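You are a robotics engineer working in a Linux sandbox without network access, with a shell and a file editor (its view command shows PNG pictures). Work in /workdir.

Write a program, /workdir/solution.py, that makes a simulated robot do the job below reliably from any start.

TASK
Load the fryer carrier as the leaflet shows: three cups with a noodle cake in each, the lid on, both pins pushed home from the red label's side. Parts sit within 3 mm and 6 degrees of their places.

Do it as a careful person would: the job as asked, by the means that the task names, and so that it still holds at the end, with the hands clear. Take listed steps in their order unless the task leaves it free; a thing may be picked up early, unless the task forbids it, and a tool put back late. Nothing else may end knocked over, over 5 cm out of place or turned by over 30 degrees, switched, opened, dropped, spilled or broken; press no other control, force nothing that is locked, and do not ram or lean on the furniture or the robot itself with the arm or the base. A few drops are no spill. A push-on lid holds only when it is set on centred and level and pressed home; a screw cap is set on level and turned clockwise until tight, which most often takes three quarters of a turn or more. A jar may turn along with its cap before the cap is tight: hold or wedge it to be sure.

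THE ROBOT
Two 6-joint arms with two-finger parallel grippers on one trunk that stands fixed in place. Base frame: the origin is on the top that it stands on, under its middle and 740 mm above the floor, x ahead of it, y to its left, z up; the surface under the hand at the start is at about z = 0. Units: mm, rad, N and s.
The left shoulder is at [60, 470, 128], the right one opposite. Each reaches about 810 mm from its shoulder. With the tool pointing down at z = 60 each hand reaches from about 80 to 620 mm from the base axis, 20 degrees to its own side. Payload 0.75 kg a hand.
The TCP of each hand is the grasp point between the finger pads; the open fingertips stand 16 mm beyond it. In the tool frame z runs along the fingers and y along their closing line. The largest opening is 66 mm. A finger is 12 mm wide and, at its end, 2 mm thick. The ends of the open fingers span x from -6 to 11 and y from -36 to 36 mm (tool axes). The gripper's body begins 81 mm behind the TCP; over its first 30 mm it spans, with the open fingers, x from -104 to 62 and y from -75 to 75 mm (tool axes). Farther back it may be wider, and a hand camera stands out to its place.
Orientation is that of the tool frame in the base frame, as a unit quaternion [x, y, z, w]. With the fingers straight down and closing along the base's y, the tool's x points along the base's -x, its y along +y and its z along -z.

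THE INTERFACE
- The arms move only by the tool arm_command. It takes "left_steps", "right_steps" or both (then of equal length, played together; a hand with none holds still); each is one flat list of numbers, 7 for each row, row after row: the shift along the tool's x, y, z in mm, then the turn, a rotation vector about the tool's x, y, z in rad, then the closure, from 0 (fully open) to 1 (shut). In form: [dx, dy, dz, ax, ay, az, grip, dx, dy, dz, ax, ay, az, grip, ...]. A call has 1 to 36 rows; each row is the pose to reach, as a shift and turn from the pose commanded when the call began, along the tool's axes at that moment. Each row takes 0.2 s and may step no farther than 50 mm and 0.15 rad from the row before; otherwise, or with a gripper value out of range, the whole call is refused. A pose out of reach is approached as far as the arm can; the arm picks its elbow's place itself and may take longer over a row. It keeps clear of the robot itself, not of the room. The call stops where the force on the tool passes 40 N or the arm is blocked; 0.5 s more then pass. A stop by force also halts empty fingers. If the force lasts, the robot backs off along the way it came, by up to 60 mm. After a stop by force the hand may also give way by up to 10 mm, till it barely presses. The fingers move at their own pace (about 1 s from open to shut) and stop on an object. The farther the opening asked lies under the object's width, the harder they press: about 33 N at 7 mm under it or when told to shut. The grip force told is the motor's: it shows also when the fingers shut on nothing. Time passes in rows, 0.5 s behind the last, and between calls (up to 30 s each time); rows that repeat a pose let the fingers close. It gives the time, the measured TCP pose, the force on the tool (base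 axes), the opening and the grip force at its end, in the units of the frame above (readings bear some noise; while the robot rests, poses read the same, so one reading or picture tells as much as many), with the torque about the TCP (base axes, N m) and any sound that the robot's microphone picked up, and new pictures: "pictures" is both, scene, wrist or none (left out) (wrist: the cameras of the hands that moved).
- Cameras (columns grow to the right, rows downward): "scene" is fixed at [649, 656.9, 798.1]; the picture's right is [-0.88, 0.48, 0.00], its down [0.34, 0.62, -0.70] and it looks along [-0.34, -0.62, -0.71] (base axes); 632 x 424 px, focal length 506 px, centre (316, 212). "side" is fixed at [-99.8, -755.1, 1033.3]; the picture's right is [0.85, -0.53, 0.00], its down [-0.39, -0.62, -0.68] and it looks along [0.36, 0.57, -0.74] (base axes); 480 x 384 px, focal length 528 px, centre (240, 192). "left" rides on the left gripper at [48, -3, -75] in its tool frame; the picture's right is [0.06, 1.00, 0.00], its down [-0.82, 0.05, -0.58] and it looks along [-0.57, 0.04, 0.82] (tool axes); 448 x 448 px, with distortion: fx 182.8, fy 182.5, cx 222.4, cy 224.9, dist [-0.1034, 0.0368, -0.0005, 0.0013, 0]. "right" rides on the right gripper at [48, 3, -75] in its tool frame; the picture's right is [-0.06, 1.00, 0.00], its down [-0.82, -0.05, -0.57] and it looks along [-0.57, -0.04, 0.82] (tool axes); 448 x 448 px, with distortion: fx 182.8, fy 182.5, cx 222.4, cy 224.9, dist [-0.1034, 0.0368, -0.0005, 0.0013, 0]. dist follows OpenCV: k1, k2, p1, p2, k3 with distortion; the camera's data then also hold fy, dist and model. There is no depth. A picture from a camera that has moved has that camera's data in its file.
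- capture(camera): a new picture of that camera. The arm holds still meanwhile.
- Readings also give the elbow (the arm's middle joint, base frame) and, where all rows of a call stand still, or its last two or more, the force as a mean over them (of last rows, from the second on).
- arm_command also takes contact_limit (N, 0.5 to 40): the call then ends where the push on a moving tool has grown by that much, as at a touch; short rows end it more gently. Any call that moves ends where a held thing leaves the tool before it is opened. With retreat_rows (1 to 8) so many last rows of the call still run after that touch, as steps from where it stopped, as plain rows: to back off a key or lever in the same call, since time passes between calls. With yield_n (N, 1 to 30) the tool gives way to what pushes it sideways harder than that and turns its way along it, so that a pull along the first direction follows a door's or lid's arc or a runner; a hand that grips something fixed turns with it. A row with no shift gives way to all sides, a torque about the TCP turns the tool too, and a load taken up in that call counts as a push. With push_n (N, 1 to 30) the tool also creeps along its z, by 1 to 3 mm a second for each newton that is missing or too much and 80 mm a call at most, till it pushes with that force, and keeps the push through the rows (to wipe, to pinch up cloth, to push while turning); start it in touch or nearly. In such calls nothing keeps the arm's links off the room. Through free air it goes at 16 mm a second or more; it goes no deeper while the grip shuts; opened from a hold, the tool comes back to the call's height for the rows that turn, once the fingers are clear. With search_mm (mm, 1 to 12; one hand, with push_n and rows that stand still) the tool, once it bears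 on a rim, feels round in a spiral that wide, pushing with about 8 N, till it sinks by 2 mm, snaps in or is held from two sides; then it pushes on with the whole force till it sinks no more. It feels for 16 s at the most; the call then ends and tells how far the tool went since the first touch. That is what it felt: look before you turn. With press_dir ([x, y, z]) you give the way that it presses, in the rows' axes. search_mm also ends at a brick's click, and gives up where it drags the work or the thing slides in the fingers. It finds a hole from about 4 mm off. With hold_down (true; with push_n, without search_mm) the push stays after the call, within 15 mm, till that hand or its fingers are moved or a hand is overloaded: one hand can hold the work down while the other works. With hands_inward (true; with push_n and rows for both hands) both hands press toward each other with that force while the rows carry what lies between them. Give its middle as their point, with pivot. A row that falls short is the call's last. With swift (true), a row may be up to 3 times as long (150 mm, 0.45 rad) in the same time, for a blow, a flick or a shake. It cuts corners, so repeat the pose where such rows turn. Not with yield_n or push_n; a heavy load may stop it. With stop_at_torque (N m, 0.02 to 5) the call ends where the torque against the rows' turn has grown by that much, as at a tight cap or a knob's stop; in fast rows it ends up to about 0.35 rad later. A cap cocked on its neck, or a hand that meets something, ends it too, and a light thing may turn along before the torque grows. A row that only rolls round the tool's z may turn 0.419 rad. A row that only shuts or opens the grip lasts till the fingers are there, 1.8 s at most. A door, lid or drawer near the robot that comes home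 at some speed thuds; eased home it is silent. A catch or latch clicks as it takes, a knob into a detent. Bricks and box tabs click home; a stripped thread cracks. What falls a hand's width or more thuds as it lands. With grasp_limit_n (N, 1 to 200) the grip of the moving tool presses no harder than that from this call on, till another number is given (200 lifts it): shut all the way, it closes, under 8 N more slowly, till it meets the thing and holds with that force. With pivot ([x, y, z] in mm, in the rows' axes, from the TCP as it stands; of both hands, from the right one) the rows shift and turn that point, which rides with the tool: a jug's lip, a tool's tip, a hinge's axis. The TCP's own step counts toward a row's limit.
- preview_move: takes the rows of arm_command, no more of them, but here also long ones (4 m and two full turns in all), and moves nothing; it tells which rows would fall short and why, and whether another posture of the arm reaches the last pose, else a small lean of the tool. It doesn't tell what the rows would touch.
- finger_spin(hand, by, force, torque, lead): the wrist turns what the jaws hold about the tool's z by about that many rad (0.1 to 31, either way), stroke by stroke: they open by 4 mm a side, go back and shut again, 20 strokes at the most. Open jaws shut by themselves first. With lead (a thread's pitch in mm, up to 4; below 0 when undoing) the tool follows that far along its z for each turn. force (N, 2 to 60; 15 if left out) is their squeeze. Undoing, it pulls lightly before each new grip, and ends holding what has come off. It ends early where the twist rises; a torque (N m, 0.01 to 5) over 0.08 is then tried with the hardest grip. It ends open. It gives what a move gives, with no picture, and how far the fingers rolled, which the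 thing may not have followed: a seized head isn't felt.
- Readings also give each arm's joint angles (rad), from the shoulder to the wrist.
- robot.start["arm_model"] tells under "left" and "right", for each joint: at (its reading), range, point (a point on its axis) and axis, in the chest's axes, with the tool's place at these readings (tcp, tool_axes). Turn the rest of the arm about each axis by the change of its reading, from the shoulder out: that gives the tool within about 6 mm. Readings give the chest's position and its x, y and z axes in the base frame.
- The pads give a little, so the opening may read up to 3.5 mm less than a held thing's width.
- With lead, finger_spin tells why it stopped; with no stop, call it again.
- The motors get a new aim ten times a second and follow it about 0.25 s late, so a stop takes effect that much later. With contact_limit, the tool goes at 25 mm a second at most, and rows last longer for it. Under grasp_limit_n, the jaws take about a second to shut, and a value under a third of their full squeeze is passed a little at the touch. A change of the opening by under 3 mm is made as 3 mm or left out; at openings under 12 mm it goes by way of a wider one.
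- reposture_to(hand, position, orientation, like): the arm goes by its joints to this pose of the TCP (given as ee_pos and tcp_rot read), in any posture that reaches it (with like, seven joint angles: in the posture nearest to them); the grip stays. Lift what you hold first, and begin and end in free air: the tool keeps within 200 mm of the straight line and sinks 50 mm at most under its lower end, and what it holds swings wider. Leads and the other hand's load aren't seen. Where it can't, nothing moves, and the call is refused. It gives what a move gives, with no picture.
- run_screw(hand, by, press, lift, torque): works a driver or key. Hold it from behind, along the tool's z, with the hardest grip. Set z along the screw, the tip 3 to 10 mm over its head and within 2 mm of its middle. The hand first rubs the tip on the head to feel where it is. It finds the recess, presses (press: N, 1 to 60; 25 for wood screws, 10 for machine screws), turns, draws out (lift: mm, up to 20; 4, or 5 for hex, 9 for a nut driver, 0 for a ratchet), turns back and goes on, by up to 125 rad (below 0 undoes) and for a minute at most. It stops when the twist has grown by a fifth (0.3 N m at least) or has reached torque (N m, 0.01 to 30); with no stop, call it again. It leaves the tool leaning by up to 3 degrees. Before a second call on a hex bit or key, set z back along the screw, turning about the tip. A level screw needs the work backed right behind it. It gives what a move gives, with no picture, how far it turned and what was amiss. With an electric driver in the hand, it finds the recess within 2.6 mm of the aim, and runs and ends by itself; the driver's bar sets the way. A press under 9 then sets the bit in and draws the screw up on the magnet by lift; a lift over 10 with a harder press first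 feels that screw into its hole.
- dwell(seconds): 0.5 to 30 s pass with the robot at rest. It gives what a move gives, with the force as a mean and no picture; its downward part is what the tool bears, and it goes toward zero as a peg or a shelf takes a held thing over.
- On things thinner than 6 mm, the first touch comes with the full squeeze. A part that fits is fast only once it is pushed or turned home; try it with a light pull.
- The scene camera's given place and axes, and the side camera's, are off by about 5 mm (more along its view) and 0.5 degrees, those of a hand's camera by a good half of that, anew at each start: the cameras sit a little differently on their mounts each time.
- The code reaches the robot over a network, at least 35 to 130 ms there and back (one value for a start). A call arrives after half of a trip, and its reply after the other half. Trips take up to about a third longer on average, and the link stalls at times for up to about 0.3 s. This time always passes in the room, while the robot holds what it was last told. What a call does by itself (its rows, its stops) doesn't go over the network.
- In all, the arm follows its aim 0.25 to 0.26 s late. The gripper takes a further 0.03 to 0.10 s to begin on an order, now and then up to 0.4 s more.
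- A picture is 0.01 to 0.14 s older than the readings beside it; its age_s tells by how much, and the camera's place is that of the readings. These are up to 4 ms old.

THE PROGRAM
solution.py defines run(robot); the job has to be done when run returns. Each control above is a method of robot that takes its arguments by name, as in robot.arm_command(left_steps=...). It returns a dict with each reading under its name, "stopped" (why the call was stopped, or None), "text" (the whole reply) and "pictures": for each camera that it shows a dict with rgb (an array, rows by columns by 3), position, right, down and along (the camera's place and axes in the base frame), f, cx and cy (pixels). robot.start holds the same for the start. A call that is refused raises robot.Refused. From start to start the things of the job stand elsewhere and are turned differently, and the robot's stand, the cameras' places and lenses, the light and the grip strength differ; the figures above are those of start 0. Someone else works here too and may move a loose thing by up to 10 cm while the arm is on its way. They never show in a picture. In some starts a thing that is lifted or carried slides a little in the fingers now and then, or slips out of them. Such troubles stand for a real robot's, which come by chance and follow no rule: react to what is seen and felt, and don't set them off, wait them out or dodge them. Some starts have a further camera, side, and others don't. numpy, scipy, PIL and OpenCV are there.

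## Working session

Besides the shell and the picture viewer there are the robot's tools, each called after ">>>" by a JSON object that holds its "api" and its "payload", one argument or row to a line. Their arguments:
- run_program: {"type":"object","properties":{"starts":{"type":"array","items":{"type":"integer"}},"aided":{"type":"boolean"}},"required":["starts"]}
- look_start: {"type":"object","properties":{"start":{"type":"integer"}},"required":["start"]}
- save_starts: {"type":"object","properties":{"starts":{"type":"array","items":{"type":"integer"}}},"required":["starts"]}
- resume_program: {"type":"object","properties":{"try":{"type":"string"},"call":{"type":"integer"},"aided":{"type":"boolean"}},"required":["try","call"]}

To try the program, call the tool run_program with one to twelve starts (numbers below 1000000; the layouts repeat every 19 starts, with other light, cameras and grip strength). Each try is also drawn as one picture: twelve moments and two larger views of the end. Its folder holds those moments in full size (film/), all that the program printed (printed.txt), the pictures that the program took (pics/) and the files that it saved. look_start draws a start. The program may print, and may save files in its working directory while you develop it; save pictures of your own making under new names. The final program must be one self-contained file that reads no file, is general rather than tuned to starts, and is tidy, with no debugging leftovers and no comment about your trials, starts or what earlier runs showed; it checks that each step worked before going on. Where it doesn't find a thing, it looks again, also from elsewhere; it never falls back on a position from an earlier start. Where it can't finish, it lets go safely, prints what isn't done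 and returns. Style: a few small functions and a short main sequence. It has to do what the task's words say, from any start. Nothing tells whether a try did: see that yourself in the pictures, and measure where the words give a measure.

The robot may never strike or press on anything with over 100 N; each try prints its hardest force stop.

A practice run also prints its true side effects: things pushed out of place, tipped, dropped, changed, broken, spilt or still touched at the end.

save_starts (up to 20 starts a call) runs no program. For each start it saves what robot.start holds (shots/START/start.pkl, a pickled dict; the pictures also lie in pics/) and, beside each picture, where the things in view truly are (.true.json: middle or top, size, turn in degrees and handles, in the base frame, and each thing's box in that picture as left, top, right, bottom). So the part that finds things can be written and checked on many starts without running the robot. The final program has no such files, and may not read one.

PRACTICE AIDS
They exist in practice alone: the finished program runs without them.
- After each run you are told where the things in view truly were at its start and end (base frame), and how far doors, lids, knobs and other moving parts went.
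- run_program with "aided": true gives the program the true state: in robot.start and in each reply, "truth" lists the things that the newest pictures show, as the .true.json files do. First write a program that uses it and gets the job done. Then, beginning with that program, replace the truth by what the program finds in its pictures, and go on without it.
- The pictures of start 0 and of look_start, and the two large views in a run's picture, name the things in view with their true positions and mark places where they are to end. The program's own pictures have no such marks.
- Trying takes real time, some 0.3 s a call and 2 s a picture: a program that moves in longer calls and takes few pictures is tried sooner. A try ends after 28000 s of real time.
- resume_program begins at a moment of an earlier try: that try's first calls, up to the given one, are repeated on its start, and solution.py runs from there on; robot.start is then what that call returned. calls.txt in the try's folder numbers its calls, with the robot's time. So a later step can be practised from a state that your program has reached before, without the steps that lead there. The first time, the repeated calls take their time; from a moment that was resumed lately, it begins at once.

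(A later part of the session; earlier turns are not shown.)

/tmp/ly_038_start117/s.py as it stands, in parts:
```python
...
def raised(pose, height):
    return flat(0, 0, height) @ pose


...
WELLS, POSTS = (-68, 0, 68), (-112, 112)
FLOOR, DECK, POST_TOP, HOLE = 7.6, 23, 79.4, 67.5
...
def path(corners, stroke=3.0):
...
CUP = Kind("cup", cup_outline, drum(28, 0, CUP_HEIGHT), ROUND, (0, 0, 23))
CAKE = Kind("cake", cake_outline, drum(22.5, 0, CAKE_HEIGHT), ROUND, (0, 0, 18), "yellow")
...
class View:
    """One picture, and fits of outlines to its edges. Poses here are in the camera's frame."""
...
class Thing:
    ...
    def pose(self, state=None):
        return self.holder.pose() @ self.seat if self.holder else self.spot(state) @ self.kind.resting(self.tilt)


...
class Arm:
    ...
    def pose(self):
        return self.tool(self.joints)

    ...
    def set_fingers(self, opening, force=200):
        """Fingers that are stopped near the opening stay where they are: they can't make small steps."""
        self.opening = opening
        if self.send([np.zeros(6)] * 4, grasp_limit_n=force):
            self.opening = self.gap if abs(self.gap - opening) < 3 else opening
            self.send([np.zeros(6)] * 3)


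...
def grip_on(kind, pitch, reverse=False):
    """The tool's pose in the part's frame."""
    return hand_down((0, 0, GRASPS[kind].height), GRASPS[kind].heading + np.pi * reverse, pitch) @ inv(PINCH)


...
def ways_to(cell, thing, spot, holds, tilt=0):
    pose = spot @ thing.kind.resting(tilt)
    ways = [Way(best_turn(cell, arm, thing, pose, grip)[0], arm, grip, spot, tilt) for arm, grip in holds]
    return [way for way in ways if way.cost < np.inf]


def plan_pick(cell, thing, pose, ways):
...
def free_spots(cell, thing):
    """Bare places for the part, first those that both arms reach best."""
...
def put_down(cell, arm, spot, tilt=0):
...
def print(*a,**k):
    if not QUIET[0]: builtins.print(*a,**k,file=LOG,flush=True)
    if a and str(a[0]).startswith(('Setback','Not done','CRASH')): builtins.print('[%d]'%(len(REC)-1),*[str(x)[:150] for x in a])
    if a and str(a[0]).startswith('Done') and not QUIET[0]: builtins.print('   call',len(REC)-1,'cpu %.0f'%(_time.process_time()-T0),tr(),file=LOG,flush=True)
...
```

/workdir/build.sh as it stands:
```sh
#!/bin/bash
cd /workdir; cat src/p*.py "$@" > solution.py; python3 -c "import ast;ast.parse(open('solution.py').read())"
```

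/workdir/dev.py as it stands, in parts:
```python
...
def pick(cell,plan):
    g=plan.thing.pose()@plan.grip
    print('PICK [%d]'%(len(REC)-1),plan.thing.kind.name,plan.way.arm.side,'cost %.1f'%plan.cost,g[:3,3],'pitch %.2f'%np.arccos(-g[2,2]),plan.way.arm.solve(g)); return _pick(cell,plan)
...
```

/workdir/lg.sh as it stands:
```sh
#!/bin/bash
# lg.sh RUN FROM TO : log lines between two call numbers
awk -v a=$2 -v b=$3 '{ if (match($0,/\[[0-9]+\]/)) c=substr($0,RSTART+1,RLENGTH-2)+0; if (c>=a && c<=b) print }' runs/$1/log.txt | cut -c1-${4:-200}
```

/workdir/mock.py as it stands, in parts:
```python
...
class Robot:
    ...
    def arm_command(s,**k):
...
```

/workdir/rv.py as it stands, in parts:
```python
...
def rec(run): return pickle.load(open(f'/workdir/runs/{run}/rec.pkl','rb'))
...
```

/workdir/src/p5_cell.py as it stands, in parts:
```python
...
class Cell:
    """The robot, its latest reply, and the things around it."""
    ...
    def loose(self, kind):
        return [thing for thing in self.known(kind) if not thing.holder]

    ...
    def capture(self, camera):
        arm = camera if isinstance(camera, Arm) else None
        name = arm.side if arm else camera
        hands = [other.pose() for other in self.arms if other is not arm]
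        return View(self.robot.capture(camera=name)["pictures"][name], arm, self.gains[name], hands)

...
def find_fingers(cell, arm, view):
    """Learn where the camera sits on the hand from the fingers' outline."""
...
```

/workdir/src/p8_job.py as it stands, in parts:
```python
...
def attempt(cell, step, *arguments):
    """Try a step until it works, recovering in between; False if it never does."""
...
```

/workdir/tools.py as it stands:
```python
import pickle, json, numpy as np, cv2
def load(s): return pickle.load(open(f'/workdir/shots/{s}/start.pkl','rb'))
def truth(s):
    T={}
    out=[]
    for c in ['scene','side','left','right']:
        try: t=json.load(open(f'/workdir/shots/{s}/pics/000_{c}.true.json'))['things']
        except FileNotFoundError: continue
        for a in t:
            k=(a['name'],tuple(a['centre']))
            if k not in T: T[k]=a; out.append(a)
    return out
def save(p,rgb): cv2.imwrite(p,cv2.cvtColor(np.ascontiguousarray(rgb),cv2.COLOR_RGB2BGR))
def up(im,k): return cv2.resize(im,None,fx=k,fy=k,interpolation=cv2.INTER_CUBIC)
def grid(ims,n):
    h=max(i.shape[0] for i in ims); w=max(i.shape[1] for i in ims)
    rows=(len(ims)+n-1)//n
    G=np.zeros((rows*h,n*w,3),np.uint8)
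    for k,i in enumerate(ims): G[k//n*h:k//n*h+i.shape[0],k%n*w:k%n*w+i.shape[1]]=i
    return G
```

```bash
cd /workdir && cat > co3.py <<'EOF'
import sys,glob,pickle,os,re,numpy as np
from scipy.spatial.transform import Rotation as Ro
np.set_printoptions(precision=1,suppress=True,linewidth=200)
rows=[]
for d in sorted(sum([glob.glob('/workdir/runs/'+p) for p in sys.argv[1:]],[])):
    if not os.path.exists(d+'/rec.pkl'): continue
    R=pickle.load(open(d+'/rec.pkl','rb'))
    for i in range(2,len(R)):
        k=R[i][1]; side=next((s for s in ('left','right') if s+'_steps' in k),None)
        if not side or k[side+'_steps'][6]!=0 or 'grasp_limit_n' not in k: continue
        kk=R[i-1][1]
        if side+'_steps' not in kk or abs(kk[side+'_steps'][6]-25/66)>.02: continue
        a=max(j for j in range(i) if R[j][0]=='capture'); b=min(j for j in range(i,len(R)) if R[j][0]=='capture')
        am=max(j for j in range(a) if R[j][0]=='arm_command')
        p=np.array(R[i-1][2][side+'_ee_pos']); Rm=Ro.from_quat(R[i-1][2][side+'_tcp_rot']).as_matrix()
        p0=np.array(R[am][2][side+'_ee_pos']); p1=np.array(R[i][2][side+'_ee_pos'])
        near=lambda j,w:min([t for t in R[j][2].get('truth') or [] if w in t['name']],key=lambda t:np.linalg.norm((t['centre']-p)[:2]),default=None)
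        A,B,C=near(a,'noodle'),near(b,'noodle'),near(a,'cup')
        if not(A and B and C) or np.linalg.norm(np.subtract(B['centre'],C['centre'])[:2])>8 or A['centre'][2]<65: continue
        ty=Rm[:2,1]/np.linalg.norm(Rm[:2,1]); M=np.array([[ty[1],-ty[0]],ty])
        f=lambda v:M@np.array(v,float)[:2]
        pitch=np.arccos(-Rm[2,2])*np.sign(f(Rm[:,2])[0])
        rows.append((pitch,*f(np.subtract(A['centre'],C['centre'])),*f(p-p0),(p-p0)[2],*f(p1-p),*f(np.subtract(B['centre'],C['centre'])),B['tilt'],R[i-1][2][side+'_finger_gap'],R[i-1][2][side+'_finger_force'],i-a,os.path.basename(d)[-3:]+':%d'%i,side[0]))
rows.sort()
for r in rows: print('%.2f pre %5.1f %5.1f hand %5.1f %5.1f %5.1f open %4.1f %4.1f end %5.1f %5.1f t%2d gap %.1f F %.1f n%d %s %s'%r,'| drop %5.1f %5.1f'%(r[8]-r[1]-r[3],r[9]-r[2]-r[4]))
EOF
python3 co3.py '03[0-8]_*' '044_*'
```

```text
-0.04 pre   2.0   0.2 hand  -0.3   0.5 -15.6 open  0.0  0.0 end  -1.9  -1.2 t 0 gap 41.9 F 1.2 n3 122:185 r | drop  -3.6  -1.8
-0.01 pre   1.4  -1.4 hand   0.2  -0.1 -15.5 open -0.1 -0.1 end  -0.8  -3.5 t 0 gap 41.0 F 2.3 n3 127:272 l | drop  -2.4  -2.0
0.02 pre   1.0  -1.0 hand   0.7  -0.4 -16.6 open -0.1 -0.2 end  -1.0  -0.0 t 0 gap 41.0 F 1.9 n3 121:249 l | drop  -2.7   1.3
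0.03 pre   1.1   1.6 hand  -0.2  -1.0 -16.7 open  0.0  0.0 end   0.0   0.0 t 0 gap 41.2 F 1.9 n3 130:278 l | drop  -1.0  -0.7
0.03 pre   1.4   0.0 hand   0.3  -0.8 -14.1 open  0.0 -0.6 end   2.1  -0.7 t 0 gap 41.1 F 1.8 n8 128:250 l | drop   0.4   0.1
0.04 pre   0.7   0.7 hand  -0.6  -0.2 -20.7 open  0.1 -0.3 end   1.4   1.4 t 0 gap 41.3 F 1.1 n3 118:163 r | drop   1.3   0.9
0.04 pre   2.1  -0.8 hand  -1.4   1.3 -15.1 open  0.3 -0.0 end  -1.4   1.5 t 0 gap 41.0 F 1.4 n8 t97:378 l | drop  -2.1   0.9
0.04 pre  -0.7  -0.7 hand   0.9  -0.8 -18.8 open  0.7  0.0 end  -2.0  -2.2 t 0 gap 40.9 F 1.1 n5 102:370 l | drop  -2.2  -0.6
0.04 pre   1.4   0.0 hand  -0.2  -0.2 -20.4 open  0.2  0.4 end  -1.4  -0.0 t29 gap 41.2 F 1.5 n3 109:447 l | drop  -2.6   0.2
0.05 pre   0.0   0.0 hand  -1.2  -0.2 -17.3 open  0.2  0.1 end  -1.6  -2.8 t 0 gap 40.6 F 1.7 n3 116:256 l | drop  -0.3  -2.6
0.05 pre   0.7  -0.7 hand   0.9  -0.9 -16.5 open  0.1 -0.0 end  -0.7  -2.1 t 0 gap 41.3 F 1.9 n3 112:456 l | drop  -2.3  -0.5
0.06 pre   3.0   0.0 hand  -0.6   1.0 -15.4 open  0.0  0.0 end  -3.0  -1.0 t28 gap 41.6 F 0.8 n3 110:629 l | drop  -5.4  -2.0
0.07 pre   2.0  -1.1 hand  -1.9   0.7 -14.9 open  0.2 -0.2 end   0.0   0.0 t 0 gap 41.5 F 1.9 n3 119:176 r | drop  -0.1   0.4
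0.07 pre  -0.7  -0.7 hand  -0.4   0.3 -20.7 open  0.1 -0.2 end  -2.9  -2.7 t 0 gap 40.9 F 1.1 n4 126:173 r | drop  -1.8  -2.4
0.07 pre   6.3  -0.9 hand  -0.4   0.4 -15.0 open  0.2  0.8 end  -2.1   0.8 t 0 gap 41.1 F 1.0 n3 114:182 r | drop  -8.0   1.3
0.07 pre   0.0   0.0 hand   0.6  -1.1 -15.0 open  0.3  0.4 end  -2.9  -1.3 t 0 gap 41.0 F 1.6 n4 117:315 r | drop  -3.5  -0.2
0.07 pre   0.0   0.0 hand  -0.7  -0.5 -19.3 open -0.3 -0.2 end  -2.0   1.0 t 0 gap 41.2 F 1.4 n3 123:280 l | drop  -1.3   1.6
0.08 pre   1.4  -0.1 hand  -0.1   0.7 -14.0 open -1.2  0.7 end  -0.5   2.2 t 0 gap 40.8 F 1.9 n3 124:169 r | drop  -1.9   1.6
0.08 pre   0.7  -0.7 hand  -0.2   1.1 -14.4 open -0.1  0.0 end  -1.4   0.1 t 0 gap 40.7 F 0.9 n5 t97:434 l | drop  -1.9  -0.3
0.18 pre   1.4  -0.0 hand   1.8  -1.2 -16.5 open -0.5  1.4 end   2.1   0.7 t 0 gap 41.4 F 1.1 n4 113:338 r | drop  -1.1   1.9
0.18 pre   0.6   0.8 hand   0.2   0.2 -15.4 open -0.1  0.2 end  -0.8   0.6 t 0 gap 42.0 F 1.0 n4 122:211 r | drop  -1.6  -0.3
0.21 pre  -0.7  -0.8 hand  -0.5  -1.0 -15.7 open  0.0  0.5 end  -0.6  -2.2 t 0 gap 41.7 F 1.1 n3 118:347 l | drop   0.6  -0.4
0.23 pre   0.0   0.0 hand  -0.7  -0.9 -15.3 open -0.3  0.9 end   2.8  -0.1 t 0 gap 41.2 F 1.9 n6 119:211 r | drop   3.5   0.8
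0.23 pre   1.0  -0.0 hand   0.2  -0.2 -16.0 open  0.0  0.0 end   4.1   1.8 t 0 gap 41.2 F 0.4 n6 110:556 r | drop   2.9   2.1
0.24 pre   1.0   0.0 hand  -0.6  -0.6 -15.9 open -0.2 -0.3 end   0.0  -1.0 t 0 gap 41.5 F 1.7 n3 128:168 r | drop  -0.4  -0.4
0.24 pre   0.0   0.0 hand   1.0   0.1 -16.7 open  0.0  0.0 end  -1.1   3.0 t 0 gap 41.2 F 1.2 n4 109:370 r | drop  -2.1   2.8
0.24 pre   2.8  -0.2 hand  -0.6  -0.2 -13.1 open  0.0  0.0 end  -3.6  -0.5 t34 gap 41.0 F 1.2 n4 130:182 r | drop  -5.8  -0.0
0.25 pre   2.0   1.0 hand   0.3  -0.6 -15.3 open -0.1 -0.1 end   2.0   1.0 t 0 gap 41.2 F 1.1 n3 102:288 r | drop  -0.3   0.6
0.25 pre  -0.1   1.0 hand   0.2  -1.1 -14.6 open  0.1  0.2 end  -0.9  -1.1 t 0 gap 41.2 F 2.4 n6 125:165 r | drop  -1.0  -1.0
0.26 pre   0.0   0.0 hand  -0.3  -0.3 -16.1 open -0.1  0.4 end  -0.8  -2.1 t 0 gap 41.3 F 0.9 n3 117:343 r | drop  -0.5  -1.8
0.26 pre   1.7   1.0 hand  -0.9  -0.2 -16.9 open -0.6 -0.4 end   1.0  -1.7 t 0 gap 41.3 F 1.7 n6 121:176 r | drop   0.2  -2.5
0.26 pre  -0.6   0.8 hand   0.2  -0.5 -14.4 open -0.0 -0.4 end  -2.1   0.9 t 0 gap 40.5 F 1.2 n4 124:199 r | drop  -1.6   0.6
0.26 pre  -0.2   1.0 hand   0.7  -1.0 -16.2 open -0.3 -0.2 end  -2.2   0.6 t 0 gap 41.0 F 1.9 n3 130:225 r | drop  -2.7   0.6
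0.27 pre   2.1  -0.8 hand  -1.7   0.2 -16.9 open  0.6  0.1 end  -2.1  -0.6 t28 gap 40.9 F 1.6 n4 126:201 r | drop  -2.5  -0.1
0.28 pre   0.0   0.0 hand   0.7   0.9 -15.2 open -0.1 -0.2 end  -0.7  -0.7 t 0 gap 41.1 F 1.9 n3 114:208 r | drop  -1.4  -1.6
0.29 pre   1.9   1.1 hand   0.1  -0.6 -19.6 open  0.4  0.3 end  -0.3   1.4 t 0 gap 41.1 F 0.6 n3 111:381 r | drop  -2.3   0.8
0.32 pre   0.7   0.7 hand  -0.2  -0.4 -18.2 open  1.3  0.3 end   0.0   1.4 t 0 gap 40.8 F 1.2 n4 120:236 r | drop  -0.5   1.1
0.32 pre   0.0   0.0 hand   0.9  -0.9 -13.2 open  0.8  0.1 end  -3.6  -0.2 t 0 gap 41.6 F 1.8 n9 101:456 r | drop  -4.5   0.7
0.38 pre   0.7   0.7 hand  -0.4  -0.5 -17.6 open -0.9  0.2 end  -0.7   3.5 t 0 gap 41.4 F 0.8 n3 113:367 r | drop  -1.0   3.3
0.38 pre   1.8   0.9 hand   0.4  -0.5 -21.5 open -0.8 -0.2 end  -2.2   0.0 t27 gap 41.4 F 2.9 n3 127:178 r | drop  -4.5  -0.4
0.43 pre   1.4  -0.0 hand  -0.6   0.2 -14.0 open  0.0  0.0 end  -1.4   0.0 t28 gap 41.5 F 1.1 n5 119:242 r | drop  -2.3  -0.1
0.43 pre  -0.3  -1.4 hand  -1.2   0.9 -14.4 open  0.0  0.0 end  -1.5  -3.3 t 0 gap 41.2 F 1.9 n7 128:200 r | drop   0.1  -2.8
0.43 pre  -1.0  -1.0 hand  -0.4  -0.1 -16.4 open  0.0  0.0 end  -2.0  -0.1 t 0 gap 41.5 F 1.7 n3 109:396 r | drop  -0.6   1.1
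0.44 pre   1.1   0.8 hand  -0.1  -0.4 -11.2 open  0.1  0.5 end  -4.0   0.6 t28 gap 40.5 F 1.8 n3 123:175 l | drop  -5.0   0.1
0.44 pre  -1.2   0.8 hand  -0.7  -0.7 -18.8 open -0.3  0.5 end  -2.0  -0.3 t 0 gap 40.8 F 0.1 n3 111:443 l | drop  -0.1  -0.4
0.44 pre   1.1  -0.9 hand  -0.4   1.2 -14.3 open -0.1  0.2 end  -4.1   0.7 t24 gap 41.5 F 3.4 n3 125:197 r | drop  -4.7   0.5
0.45 pre   0.4   0.9 hand   0.2   0.4 -15.6 open -0.5  0.3 end  -0.9   0.4 t 0 gap 41.6 F 2.0 n3 117:370 l | drop  -1.6  -0.9
0.45 pre  -1.4   0.1 hand   1.4  -0.6 -15.3 open -0.2 -1.3 end  -1.3   2.9 t 0 gap 41.3 F 2.1 n3 120:174 l | drop  -1.3   3.4
0.48 pre  -2.0  -0.3 hand   0.6   0.1 -17.8 open -0.1 -0.2 end   4.0   0.5 t27 gap 41.6 F 2.1 n3 115:168 r | drop   5.4   0.7
0.50 pre   1.1   1.9 hand   0.0  -1.3 -16.7 open -0.5 -0.5 end   1.0  -0.0 t 0 gap 41.3 F 1.4 n8 112:371 r | drop  -0.1  -0.7
0.51 pre   1.4  -0.0 hand   0.3  -0.3 -14.4 open -0.2 -0.1 end   2.8  -2.9 t 0 gap 41.6 F 2.1 n3 101:423 r | drop   1.1  -2.6
0.51 pre   2.1   0.7 hand  -0.1   1.4 -16.7 open  0.1 -0.1 end   0.0   2.8 t 0 gap 41.3 F 1.6 n3 120:209 r | drop  -2.0   0.7
0.54 pre   0.0   0.0 hand   0.5   0.4 -16.5 open  0.1  0.2 end  -1.3   0.4 t 0 gap 41.4 F 1.6 n4 127:225 r | drop  -1.8   0.1
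0.54 pre  -0.5   0.9 hand  -0.9   0.1 -13.9 open -0.1 -0.0 end   0.5  -0.9 t 0 gap 41.4 F 1.8 n6 113:404 r | drop   1.8  -1.8
0.56 pre   2.8  -0.5 hand   0.7   0.1 -12.9 open  0.3 -0.4 end  -3.0  -0.9 t29 gap 41.3 F 1.2 n3 122:238 r | drop  -6.5  -0.5
0.58 pre   0.0   0.0 hand  -0.7   0.5 -12.3 open -0.7  0.5 end   0.0   0.0 t 0 gap 41.0 F 0.7 n7 112:404 l | drop   0.7  -0.5
0.60 pre  -2.0  -0.1 hand  -0.2   0.4 -15.7 open  0.2 -0.3 end  -2.0  -0.1 t 0 gap 41.2 F 2.1 n3 125:242 r | drop   0.2  -0.4
0.60 pre   1.0  -1.0 hand   0.7   0.4 -16.2 open -0.1  0.1 end  -2.0   0.0 t29 gap 41.0 F 0.4 n4 118:378 r | drop  -3.7   0.6
0.61 pre   0.4  -2.0 hand   0.9   0.5 -15.1 open -0.1  0.7 end  -0.6   2.9 t 0 gap 41.2 F 1.3 n7 101:397 l | drop  -2.0   4.4
0.61 pre  -0.4   0.9 hand  -0.3  -0.6 -17.3 open  0.0  0.4 end   2.2  -0.0 t 0 gap 41.7 F 1.4 n4 116:382 r | drop   2.9  -0.4
0.61 pre   2.2  -0.1 hand  -1.0   0.4 -16.3 open -0.5 -0.2 end   2.8   1.2 t 0 gap 41.2 F 1.5 n3 123:232 r | drop   1.6   0.9
0.62 pre  -1.7  -1.0 hand   0.6   0.6 -15.9 open -0.2  0.5 end  -1.7  -1.0 t 0 gap 41.2 F 1.8 n3 102:318 r | drop  -0.6  -0.6
0.62 pre   1.3  -0.5 hand   0.2   0.6 -12.9 open  0.1 -0.0 end  -0.8   1.8 t 0 gap 40.9 F 1.1 n3 t97:464 r | drop  -2.3   1.7
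0.62 pre  -2.7   0.9 hand  -0.0  -0.4 -15.6 open -0.1 -0.0 end  -2.7  -1.4 t 0 gap 41.4 F 2.0 n3 110:581 r | drop   0.1  -1.9
0.62 pre  -1.2   0.7 hand   0.5   1.0 -15.2 open  0.4  1.2 end  -0.5   1.9 t 0 gap 41.3 F 1.4 n3 121:200 r | drop   0.2   0.3
0.62 pre  -0.8  -1.2 hand   0.2   1.4 -16.4 open -0.0  0.1 end  -1.4   1.8 t 0 gap 39.8 F 2.3 n4 111:411 r | drop  -0.8   1.6
0.63 pre  -2.0   0.2 hand  -0.2   1.1 -15.9 open -0.7  0.4 end  -0.3  -3.0 t 0 gap 41.0 F 0.8 n3 116:353 l | drop   1.9  -4.3
0.63 pre   0.4   1.4 hand   0.2  -1.5 -14.9 open -0.1  0.4 end   2.6   1.4 t 0 gap 41.1 F 2.0 n3 114:390 r | drop   2.0   1.5
0.63 pre   0.0   0.0 hand   0.0   0.0 -15.5 open  0.1 -0.0 end   2.6   1.4 t 0 gap 40.3 F 1.8 n4 126:254 r | drop   2.6   1.4
0.64 pre  -2.1  -0.9 hand   0.0   0.1 -15.9 open -0.1  0.7 end   0.9  -2.1 t 0 gap 40.8 F 1.6 n8 124:232 r | drop   2.9  -1.3
0.64 pre   0.2  -1.4 hand  -0.0   0.6 -16.1 open  0.6  0.3 end   0.4  -2.8 t 0 gap 41.6 F 1.8 n3 115:285 l | drop   0.2  -2.0
0.65 pre   1.3  -0.6 hand   1.3   0.2 -15.6 open -0.0  0.1 end  -1.3   0.6 t26 gap 41.6 F 1.4 n4 115:237 r | drop  -3.9   0.9
```

```bash
cd /workdir && cat gz.py; echo ----; cat gx.py | head -60; echo ----; cat drop.py | head -40; cat rv.py; cat rq.py
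```

```text
import numpy as np,time,pickle
def width(robot):
    v=robot.capture(camera='right')['pictures']['right']['rgb'][260:265].mean((0,2))
    a=224
    while v[a]>100: a-=1
    b=224
    while v[b]>100: b+=1
    return (b-(100-v[b])/(v[b-1]-v[b]))-(a+(100-v[a])/(v[a+1]-v[a]))
OUT=[]
def timeline(robot,asks,limit,n,shots=10):
    def g(os,z,**k):
        return robot.arm_command(right_steps=[float(x) for o in os for x in (0,0,z,0,0,0,1-o/66)],**k)
    for i in range(n):
        r0=g([66]*2,0,grasp_limit_n=200); a=g(asks,1.1*(-1)**i,grasp_limit_n=limit); W=[]
        for _ in range(shots): W.append(width(robot)); time.sleep(.08)
        b=robot.dwell(seconds=.5)
        OUT.append((asks,limit,a['time_s']-r0['time_s'],a['right_finger_gap'],bool(a['stopped']),W,b['time_s']-a['time_s'],b['right_finger_gap'],b['right_finger_force'])); pickle.dump(OUT,open('out.pkl','wb'))
----
def cycles(robot,frm,ask,limit,n):
    def g(o,n=1,**k): return robot.arm_command(right_steps=[0,0,0,0,0,0,1-o/66]*n,**k)
    for _ in range(n):
        g(frm,2,grasp_limit_n=200); a=g(ask,4,grasp_limit_n=limit); b=g(a['right_finger_gap'],4)
        print('%.1f%s%+.1f/%.1f%s'%(a['right_finger_gap'],'!'*bool(a['stopped']),b['right_finger_gap']-a['right_finger_gap'],b['right_finger_force'],'!'*bool(b['stopped'])),end=' ')
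----
_pick1=pick; DROPS=[]; DR=[]
def pick(cell,plan):
    _pick1(cell,plan); arm=plan.way.arm
    if not DR:
        DR.append(np.random.default_rng(int(abs(sum(cell.robot.start['left_ee_pos']))*10))); DROPS.extend([CUP,CAKE]+[[LID],[PIN]][DR[0].integers(2)])
    if plan.thing.kind in DROPS:
        DROPS.remove(plan.thing.kind); g=DR[0]; h=g.uniform(90,150); tilt=g.uniform(.3,.9)*(plan.thing.kind is not LID)
        arm.rise(h); pose=arm.pose(); keep=arm.opening
        try: arm.slide(pose@frame(turn=(0,-tilt,0)))
        except Setback: pass
        arm.set_fingers(OPEN); arm.set_fingers(keep); arm.slide(pose); cell.robot.capture(camera='scene')
        print('Setback: TEST DROP',plan.thing.kind.name,'h %d tilt %.1f'%(h,tilt),[(t['name'][-4:],t['centre'],t['tilt']) for t in TRUTH[0] or [] if t["tilt"]>5])
import sys,pickle,numpy as np,cv2
from tools import *
def rec(run): return pickle.load(open(f'/workdir/runs/{run}/rec.pkl','rb'))
if __name__=='__main__':
    R=rec(sys.argv[1]); ims=[]
    for k in sys.argv[2:]:
        n,a,r=R[int(k)]
        for c,p in r['pictures'].items():
            im=p['rgb'].copy()
            if c in('left','right'): im=up(im[90:340,80:370],1.6)
            cv2.putText(im,f'{k} {c}',(4,16),0,.5,(255,255,0),1); ims.append(im)
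    save('v/r.png',grid(ims,3))
# replay a run offline up to a call with all fits logged: rq.py RUN UPTO  -> /tmp/rq_RUN
import sys,os,re; os.environ['OMP_NUM_THREADS']=os.environ['OPENBLAS_NUM_THREADS']='1'
from replay import *; from rv import rec
name=sys.argv[1]
s=open(f'/workdir/runs/{name}/solution.py').read().replace("pickle.dump(REC,","(REC,").replace("QUIET[0]=q or thing.dropped","QUIET[0]=q")
s=s.replace("    im=cv2.resize(self.picture['rgb'],","    im=cv2.resize(self.picture['rgb'] if layer=='plain' else np.uint8(self.picture['rgb']*.5+127*self.colour(layer)[...,None]*(1,1,0)),")
d='/tmp/rq_'+name; os.makedirs(d,exist_ok=True); os.chdir(d); open('s.py','w').write(s)
with contextlib.redirect_stdout(io.StringIO()): module('s.py').run(Replay(rec(name)[:int(sys.argv[2])+1]))
```

```bash
cd /workdir && ./lg.sh 044_start126 225 262 170
```

```text
  fit 133 [227] obse carrier 0.74 len 1419 moved [-0.6 -0.4 -0.1] [-0.   0.1 -0.1] at [285.1  60.3  -0.1]
  yellow 2 0.00
Done: cake 2
   call 227 cpu 56 rier(359,68,43|-86,0) cup(289,-5,31|-167,0) cup(285,63,31|11,0) cake(286,66,30|-79,0) cup(280,130,31|178,0) cake(290,-8,30|-14,0)
PICK [227] cake right cost 4.7 [ 224.  -217.2   40.6] pitch 0.62 [ 0.6  0.2  2.2  0.6  1.1 -2.3]
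  fit 134 [233] obse cake 0.77 len 220 moved [ 3.4 -0.4  2.9] [ 0.  -1.8 -0.4] at [ 224.1 -215.7    6.9]
  fit 135 [235] obse cake 0.77 len 275 moved [ 1.5 -1.   2.6] [-0.2  0.2 -0.1] at [ 222.5 -216.2    6.6]
  settle True 1 [ 1.3  0.2 -0.3] [ 0.1 -0.1  0.2]
  lower [238] True 2 [-1.1 -0.6 -0.3] [-0.1  0.  -0.1] [2.3, 0.3, 4.8]
  settle True 0 [-1.1 -0.6 -0.3] [-0.1  0.  -0.1]
   [239] ['stopped in row 4 (right hand): the held thing left the tool; the commanded pose is now the measured one']
  fit 136 [241] meas cake 0.75 len 211 moved [-1.5  0.4 -0.2] [ 2.   3.3 -0. ] at [ 218.8 -216.     3.8]
  fit 137 [241] meas cake 0.77 len 212 moved [-4.8  2.4 -1.6] [ 7.  12.7 -0.1] at [ 215.6 -214.     2.4]
  yellow 0 0.82
  load [241] cake ref [-0.4  0.  -0.1] [-0.1 -0.2  0.1]
  fit 138 [245] meas cake 0.76 len 209 moved [ 1.2  3.  -1.2] [ 3.5 -1.7  0. ] at [284.1 133.1 132.8]
  fit 139 [245] meas cake 0.77 len 210 moved [ 1.9  4.2 -1.6] [ 7.  -3.5  0.1] at [284.8 134.3 132.4]
  yellow 0 0.90
  load [245] cake  [-0.3  0.  -0.4] [-0.1 -0.2  0.1]
  fit 140 [245] obse carrier 0.71 len 1057 moved [ 0.3  0.2 -0.2] [-0.2  0.2 -0. ] at [285.4  60.4  -0.2]
  fit 141 [247] meas cake 0.75 len 208 moved [ 0.7  2.1 -0.9] [ 3.7 -1.8  0. ] at [283.1 132.1  66.4]
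  fit 142 [247] meas cake 0.76 len 215 moved [ 0.7  1.4 -0.1] [ 3.5 -2.4  0.1] at [283.2 131.4  67.2]
  yellow 0 0.88
  load [247] cake  [-0.2  0.  -0.2] [-0.1 -0.2  0.1]
  fit 143 [247] obse carrier 0.74 len 757 moved [-0.1 -0.8 -0.1] [-0.4  0.5 -0. ] at [285.2  59.7  -0.1]
  settle True 2 [ 0.4  0.1 -1.3] [-0.2 -0.   0.3]
  ENTRY a cake right 0.61 -0.2 -0.4 0.0 0.0 0.5 -0.3 -0.8 0.0
  lower [252] True 2 [ 0.1 -1.7 -1.1] [-0.2  0.1 -0.1] [1.7, 3.0, 4.0]
  settle True 1 [ 0.9 -0.3 -0.5] [-0.2 -0.1 -0.2]
  fit 144 [256] obse carrier 0.72 len 1154 moved [-0.1 -0.   1.1] [-0.2  0.2 -0. ] at [285.3  60.4   1.1]
  yellow 0 0.99
  yellow 2 0.00
Done: cake 3
   call 256 cpu 59 rier(359,68,43|-86,0) cup(289,-5,31|-167,0) cake(280,133,30|175,0) cup(285,63,31|11,0) cake(286,66,30|-79,0) cup(280,131,31|178,0) cake(290,-8,30|-14,0
PICK [256] lid left cost 1.9 [573.7 291.   27.3] pitch 0.25 [ 0.4  0.6  1.4 -0.1  1.   0.4]
  fit 145 [261] obse lid 0.62 len 1039 moved [-1.5 -0.3 -1. ] [ 0.   0.1 -0. ] at [572.2 290.6  -1. ]
```

```bash
cd /workdir && cat > xd.py <<'EOF'

def near_truth(cell,arm,w):
    cell.robot.capture(camera=arm.side); p=arm.pose()[:3,3]
    return [min([t for t in TRUTH[0] if x in t['name']],key=lambda t:norm((t['centre']-p)[:2])) for x in w]
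_let=let_go
def let_go(arm):
    cell=arm.cell
    if arm.load.kind is CAKE:
        incup=arm.load.holder is cell.carrier
        A=near_truth(cell,arm,['noodle']+['cup']*incup); ty=arm.pose()[:2,1]; ty/=norm(ty); M=np.array([[ty[1],-ty[0]],ty]); pitch=np.arccos(-arm.pose()[2,2])
        _let(arm); B=near_truth(cell,arm,['noodle']+['cup']*incup); f=lambda a,b:M@np.subtract(a['centre'],b['centre'])[:2]
        print('DROP','cup' if incup else 'flat','%.2f h %d tilt %d'%(pitch,A[0]['centre'][2]-B[0]['centre'][2],A[0]['tilt']),f(B[0],A[0]),'yaw %d'%(B[0]['yaw']-A[0]['yaw']),*([f(*A),f(*B),B[0]['tilt']] if incup else []))
    else: _let(arm)
def flat_drop(cell,h,pitch):
    cake=min(cell.loose(CAKE),key=lambda c:(c.ground,-c.pose()[1,3])); arm=cell.arms[1]
    for spot in itertools.islice(free_spots(cell,cake),0,200,3):
        plan=plan_pick(cell,cake,cake.pose(),ways_to(cell,cake,spot,[(arm,grip_on(CAKE,pitch))]))
        if plan.cost<6: break
    else: return
    pick(cell,plan); put_down(cell,arm,raised(spot,h)); cake.ground=0
def _run(robot):
    cell=Cell(robot)
    for arm in cell.arms: find_fingers(cell, arm, View(robot.start["pictures"][arm.side], arm))
    attempt(cell,get_ready)
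    for y in WELLS: attempt(cell,set_in,CUP,y,FLOOR)
    for pitch in (.25,.62,.05):
        for h in (28,16,6): attempt(cell,flat_drop,h,pitch)
    for y in WELLS: attempt(cell,set_in,CAKE,y,FLOOR+3.5)
EOF
./build.sh dev.py xd.py
```

```text
(no output)
```

>>> {"api": "run_program", "payload": {
  "starts": [124,125,127,128],
  "aided": true
}}

```text
start 124: the program ran to its end; ended at 688 s after 462 calls; force stops 0; side effects: none; picture: runs/045_start124/film.png
truly, at the start (base frame, mm): fryer carrier middle [350.0, 48.0, 43.0], turned -88.0 degrees; perforated steel cup middle [425.0, 314.0, 23.0], turned -74.0 degrees; small noodle cake middle [246.0, -173.0, 22.0], turned -97.0 degrees; perforated steel cup middle [539.0, 281.0, 23.0], turned 0.0 degrees; small noodle cake middle [302.0, -255.0, 22.0], turned -57.0 degrees; perforated steel cup middle [331.0, 247.0, 23.0], turned -12.0 degrees; small noodle cake middle [375.0, -189.0, 22.0], turned -17.0 degrees; carrier lid middle [242.0, 452.0, 16.0], turned 47.0 degrees; brass locking pin middle [195.0, 228.0, 9.0], turned 100.0 degrees; brass locking pin middle [171.0, 84.0, 9.0], turned 137.0 degrees; white cake dish middle [306.0, -218.0, 8.0], turned -97.0 degrees; leaflet middle [598.0, -235.0, 133.0], turned -87.0 degrees
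truly, at the end (base frame, mm): fryer carrier middle [350.0, 47.0, 43.0], turned -88.0 degrees; perforated steel cup middle [275.0, 45.0, 31.0], turned -118.0 degrees; small noodle cake middle [273.0, 115.0, 30.0], turned -33.0 degrees; perforated steel cup middle [278.0, -22.0, 31.0], turned -46.0 degrees; small noodle cake middle [273.0, 45.0, 30.0], turned -47.0 degrees; perforated steel cup middle [273.0, 113.0, 31.0], turned -56.0 degrees; small noodle cake middle [278.0, -20.0, 30.0], turned 38.0 degrees; carrier lid middle [242.0, 452.0, 16.0], turned 47.0 degrees; brass locking pin middle [195.0, 228.0, 9.0], turned 100.0 degrees; brass locking pin middle [171.0, 84.0, 9.0], turned 137.0 degrees; white cake dish middle [306.0, -218.0, 8.0], turned -97.0 degrees; leaflet middle [598.0, -235.0, 133.0], turned -87.0 degrees
[119] Setback: the cup needs another grasp

start 125: the program ran to its end; ended at 910 s after 514 calls; force stops 0; side effects: none; picture: runs/045_start125/film.png
truly, at the start (base frame, mm): fryer carrier middle [357.0, 69.0, 43.0], turned -99.0 degrees; perforated steel cup middle [168.0, 162.0, 23.0], turned -121.0 degrees; small noodle cake middle [241.0, -219.0, 22.0], turned -93.0 degrees; perforated steel cup middle [165.0, 331.0, 23.0], turned 6.0 degrees; small noodle cake middle [302.0, -297.0, 22.0], turned -53.0 degrees; perforated steel cup middle [267.0, 291.0, 23.0], turned -75.0 degrees; small noodle cake middle [371.0, -226.0, 22.0], turned -13.0 degrees; carrier lid middle [501.0, 278.0, 16.0], turned -3.0 degrees; brass locking pin middle [41.0, 182.0, 9.0], turned -148.0 degrees; brass locking pin middle [163.0, 19.0, 9.0], turned -37.0 degrees; white cake dish middle [304.0, -259.0, 8.0], turned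 -93.0 degrees; leaflet middle [621.0, -194.0, 133.0], turned -91.0 degrees
truly, at the end (base frame, mm): fryer carrier middle [320.0, 22.0, 43.0], turned -100.0 degrees; perforated steel cup middle [247.0, 35.0, 31.0], turned -160.0 degrees; small noodle cake middle [259.0, 101.0, 30.0], turned -89.0 degrees; perforated steel cup middle [258.0, 102.0, 31.0], turned 144.0 degrees; small noodle cake middle [236.0, -32.0, 30.0], turned -23.0 degrees; perforated steel cup middle [236.0, -33.0, 31.0], turned -149.0 degrees; small noodle cake middle [248.0, 33.0, 30.0], turned 26.0 degrees; carrier lid middle [501.0, 278.0, 16.0], turned -3.0 degrees; brass locking pin middle [41.0, 182.0, 9.0], turned -148.0 degrees; brass locking pin middle [163.0, 19.0, 9.0], turned -37.0 degrees; white cake dish middle [304.0, -259.0, 8.0], turned -93.0 degrees
[58] Setback: the carrier is not seen well

start 127: the program ran to its end; ended at 741 s after 483 calls; force stops 0; side effects: none; picture: runs/045_start127/film.png
truly, at the start (base frame, mm): fryer carrier middle [430.0, 100.0, 43.0], turned -89.0 degrees; perforated steel cup middle [243.0, 159.0, 23.0], turned -25.0 degrees; small noodle cake middle [322.0, -184.0, 22.0], turned -77.0 degrees; perforated steel cup middle [635.0, 452.0, 23.0], turned 46.0 degrees; small noodle cake middle [402.0, -242.0, 22.0], turned -37.0 degrees; perforated steel cup middle [526.0, 292.0, 23.0], turned 15.0 degrees; small noodle cake middle [448.0, -154.0, 22.0], turned 3.0 degrees; carrier lid middle [226.0, 360.0, 16.0], turned -84.0 degrees; brass locking pin middle [433.0, 304.0, 9.0], turned 119.0 degrees; brass locking pin middle [199.0, -76.0, 9.0], turned 177.0 degrees; white cake dish middle [393.0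, -205.0, 8.0], turned -77.0 degrees; leaflet middle [684.0, -127.0, 133.0], turned -90.0 degrees
truly, at the end (base frame, mm): fryer carrier middle [430.0, 100.0, 43.0], turned -89.0 degrees; perforated steel cup middle [354.0, 99.0, 31.0], turned 37.0 degrees; small noodle cake middle [352.0, 167.0, 30.0], turned 96.0 degrees; perforated steel cup middle [354.0, 167.0, 31.0], turned -13.0 degrees; small noodle cake middle [356.0, 34.0, 30.0], turned -37.0 degrees; perforated steel cup middle [356.0, 32.0, 31.0], turned -30.0 degrees; small noodle cake middle [356.0, 99.0, 30.0], turned 60.0 degrees; carrier lid middle [226.0, 360.0, 16.0], turned -84.0 degrees; brass locking pin middle [433.0, 304.0, 9.0], turned 119.0 degrees; brass locking pin middle [199.0, -76.0, 9.0], turned 177.0 degrees; white cake dish middle [393.0, -205.0, 8.0], turned -77.0 degrees; leaflet middle [684.0, -127.0, 133.0], turned -90.0 degrees
[91] Setback: the cup is not where it was
[461] Setback: the left arm stopped in row 2 (left hand): the held thing left the tool; the commanded pose is now the measured one

start 128: the program ran to its end; ended at 781 s after 493 calls; force stops 0; side effects: none; picture: runs/045_start128/film.png
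truly, at the start (base frame, mm): fryer carrier middle [387.0, 71.0, 43.0], turned -91.0 degrees; perforated steel cup middle [216.0, 402.0, 23.0], turned 43.0 degrees; small noodle cake middle [133.0, -184.0, 22.0], turned -84.0 degrees; perforated steel cup middle [71.0, 321.0, 23.0], turned -40.0 degrees; small noodle cake middle [205.0, -252.0, 22.0], turned -44.0 degrees; perforated steel cup middle [312.0, 319.0, 23.0], turned -16.0 degrees; small noodle cake middle [262.0, -172.0, 22.0], turned -4.0 degrees; carrier lid middle [534.0, 392.0, 16.0], turned 68.0 degrees; brass locking pin middle [134.0, -4.0, 9.0], turned 72.0 degrees; brass locking pin middle [402.0, -126.0, 9.0], turned -118.0 degrees; white cake dish middle [201.0, -215.0, 8.0], turned -84.0 degrees; leaflet middle [631.0, -169.0, 133.0], turned -91.0 degrees
truly, at the end (base frame, mm): fryer carrier middle [387.0, 71.0, 43.0], turned -91.0 degrees; perforated steel cup middle [313.0, 72.0, 31.0], turned 56.0 degrees; small noodle cake middle [312.0, 71.0, 30.0], turned -146.0 degrees; perforated steel cup middle [315.0, 140.0, 31.0], turned -12.0 degrees; small noodle cake middle [314.0, 140.0, 30.0], turned -147.0 degrees; perforated steel cup middle [311.0, 4.0, 31.0], turned -48.0 degrees; small noodle cake middle [308.0, 2.0, 30.0], turned 65.0 degrees; carrier lid middle [534.0, 392.0, 16.0], turned 68.0 degrees; brass locking pin middle [134.0, -4.0, 9.0], turned 72.0 degrees; brass locking pin middle [402.0, -126.0, 9.0], turned -118.0 degrees; white cake dish middle [201.0, -215.0, 8.0], turned -84.0 degrees; leaflet middle [631.0, -169.0, 133.0], turned -91.0 degrees
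```

```bash
cd /workdir; grep -h DROP runs/045_*/log.txt | sort -k2,2 -k5,5n
```

```text
DROP cup 0.04 h 24 tilt 0 [-0.7 -0.7] yaw 4 [-0.   1.4] [-0.7 -0.7] 0
DROP cup 0.04 h 25 tilt 0 [ 3.  -0.1] yaw -6 [-0. -1.] [ 2. -0.] 0
DROP cup 0.24 h 27 tilt 0 [-2.8  1.5] yaw 8 [0.7 0.7] [-1.4  1.4] 0
DROP cup 0.44 h 27 tilt 0 [-0.5  0.9] yaw 0 [-0.9 -0.5] [-1.4  0.3] 0
DROP cup 0.04 h 28 tilt 0 [-1.4  1.5] yaw -2 [0.  1.4] [-1.4  1.5] 0
DROP cup 0.04 h 29 tilt 0 [-2.8  1.5] yaw -1 [0.7 0.7] [-1.4  1.4] 0
DROP cup 0.05 h 29 tilt 0 [ 0.8 -0.6] yaw 0 [-0.6 -0.8] [ 0.8 -0.6] 0
DROP cup 0.61 h 29 tilt 0 [ 0.2 -1. ] yaw -2 [ 0.2 -1. ] [-0.8 -1.1] 0
DROP cup 0.25 h 30 tilt 1 [-1.8 -1.3] yaw 3 [ 1.1 -0.8] [-1.8 -1.3] 0
DROP cup 0.44 h 30 tilt 0 [0.9 0.5] yaw -1 [1.3 1.8] [1.8 0.9] 0
DROP cup 0.05 h 31 tilt 1 [ 1.4 -0. ] yaw 1 [-1.4  0. ] [1.5 1.4] 0
DROP cup 0.25 h 31 tilt 0 [-0.6 -3.6] yaw 10 [-1.4 -0. ] [-0.6 -3.6] 0
DROP flat 0.05 h 0 tilt 0 [0. 0.] yaw 0
DROP flat 0.06 h 0 tilt 0 [0. 0.] yaw 0
DROP flat 0.24 h 2 tilt 1 [0. 0.] yaw 0
DROP flat 0.62 h 2 tilt 0 [-1. -1.] yaw -1
DROP flat 0.04 h 4 tilt 0 [-2. -1.] yaw 1
DROP flat 0.04 h 4 tilt 0 [0. 0.] yaw 0
DROP flat 0.24 h 4 tilt 0 [0. 0.] yaw 0
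DROP flat 0.61 h 4 tilt 1 [ 0.3 -1. ] yaw 0
DROP flat 0.61 h 4 tilt 1 [-2. -1.] yaw 0
DROP flat 0.62 h 4 tilt 0 [-0.3  1. ] yaw 0
DROP flat 0.05 h 5 tilt 0 [0.3 1. ] yaw 0
DROP flat 0.24 h 5 tilt 0 [ 0.3 -1. ] yaw 0
DROP flat 0.26 h 5 tilt 0 [ 2. -2.] yaw 0
DROP flat 0.61 h 12 tilt 1 [-3. -3.] yaw 0
DROP flat 0.04 h 13 tilt 0 [0. 0.] yaw -1
DROP flat 0.05 h 13 tilt 0 [ 1. -1.] yaw 1
DROP flat 0.61 h 13 tilt 1 [1.  0.3] yaw 0
DROP flat 0.62 h 13 tilt 0 [-4.  1.] yaw 0
DROP flat 0.25 h 14 tilt 0 [-0.1  4.1] yaw 1
DROP flat 0.61 h 14 tilt 1 [-2.8  4.9] yaw 1
DROP flat 0.24 h 15 tilt 0 [ 0.9 -0.5] yaw 0
DROP flat 0.25 h 15 tilt 0 [ 3.4 -1.2] yaw 1
DROP flat 0.25 h 15 tilt 0 [-1.  -0.3] yaw 0
DROP flat 0.04 h 16 tilt 0 [1. 0.] yaw 0
DROP flat 0.25 h 24 tilt 0 [-3.6 -6.1] yaw 0
DROP flat 0.61 h 24 tilt 1 [-6.  4.] yaw -1
DROP flat 0.05 h 25 tilt 0 [5.2 7.9] yaw -6
DROP flat 0.61 h 25 tilt 1 [-3.6  0.2] yaw 0
DROP flat 0.62 h 25 tilt 0 [1. 0.] yaw 2
DROP flat 0.04 h 26 tilt 0 [ 0.3 -1. ] yaw 1
DROP flat 0.24 h 26 tilt 0 [0.4 2.2] yaw 1
DROP flat 0.25 h 26 tilt 0 [-0.1 -7.3] yaw 0
DROP flat 0.25 h 26 tilt 0 [0. 0.] yaw 0
DROP flat 0.05 h 27 tilt 0 [0. 0.] yaw 1
DROP flat 0.61 h 27 tilt 0 [-1.5  9.7] yaw -3
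```

```bash
cd /workdir && grep -n "Done: cake" -B4 runs/044_start126/log.txt | grep fit | cut -c1-60; python3 - <<'EOF'
from rv import *
R=rec('044_start126'); ims=[]
for k in (175,227,256):
    k=min(j for j in range(k,len(R)) if R[j][0]=='capture')
    for c,p in R[k][2]['pictures'].items(): ims.append(up(p['rgb'][90:290,124:324],2.2))
R=rec('044_start127')
for k in (225,272,200):
    k=min(j for j in range(k,len(R)) if R[j][0]=='capture')
    for c,p in R[k][2]['pictures'].items(): ims.append(up(p['rgb'][90:290,124:324],2.2))
save('v/r.png',grid(ims,3))
EOF
```

```text
197-  fit 119 [175] obse carrier 0.76 len 1262 moved [0.5 0.
235-  fit 133 [227] obse carrier 0.74 len 1419 moved [-0.6 -
264-  fit 144 [256] obse carrier 0.72 len 1154 moved [-0.1 -
```

View /workdir/v/r.png

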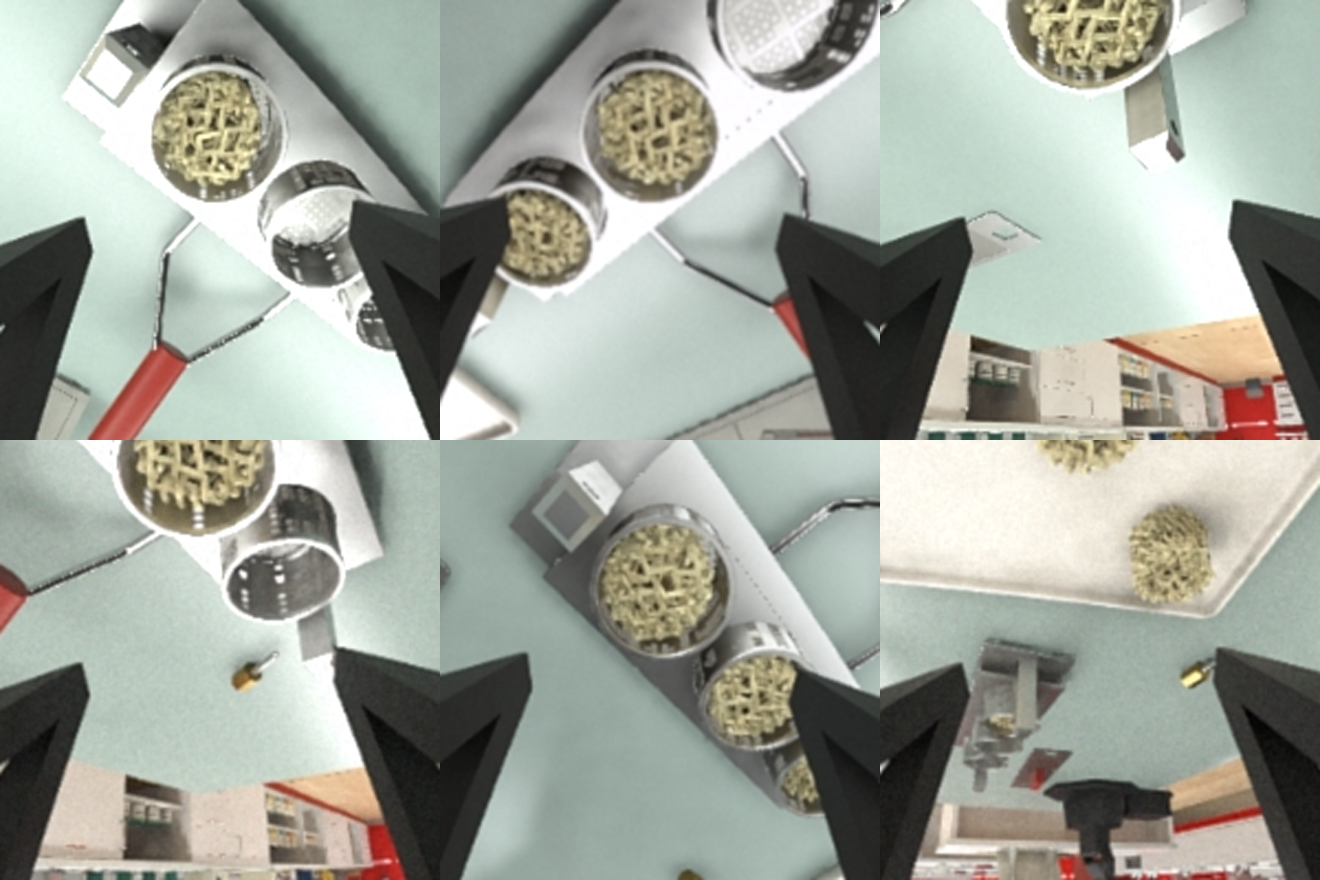

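```bash
cd /workdir && cat > xd2.py <<'EOF'

VAR=[0]
_let0=_let
def _let(arm):
    v=VAR[0]; print('VAR',v)
    z=[np.zeros(6)]
    if v==0: arm.set_fingers(45,7.9); print('gap',arm.gap,near_truth(arm.cell,arm,['noodle'])[0]['centre']); arm.set_fingers(48.5,7.9)
    if v==1: arm.set_fingers(48,2)
    if v==2:
        arm.opening=47; arm.cell.reply=arm.cell.robot.arm_command(**{arm.side+'_steps':[float(x) for o in np.arange(41.3,47.1,.3) for x in (0,0,0,0,0,0,1-o/66)]})
    _let0(arm)
def _run(robot):
    cell=Cell(robot)
    for arm in cell.arms: find_fingers(cell, arm, View(robot.start["pictures"][arm.side], arm))
    attempt(cell,get_ready)
    for k in range(12):
        VAR[0]=k%3; attempt(cell,flat_drop,28,.25)
EOF
./build.sh dev.py xd.py xd2.py
```

```text
(no output)
```

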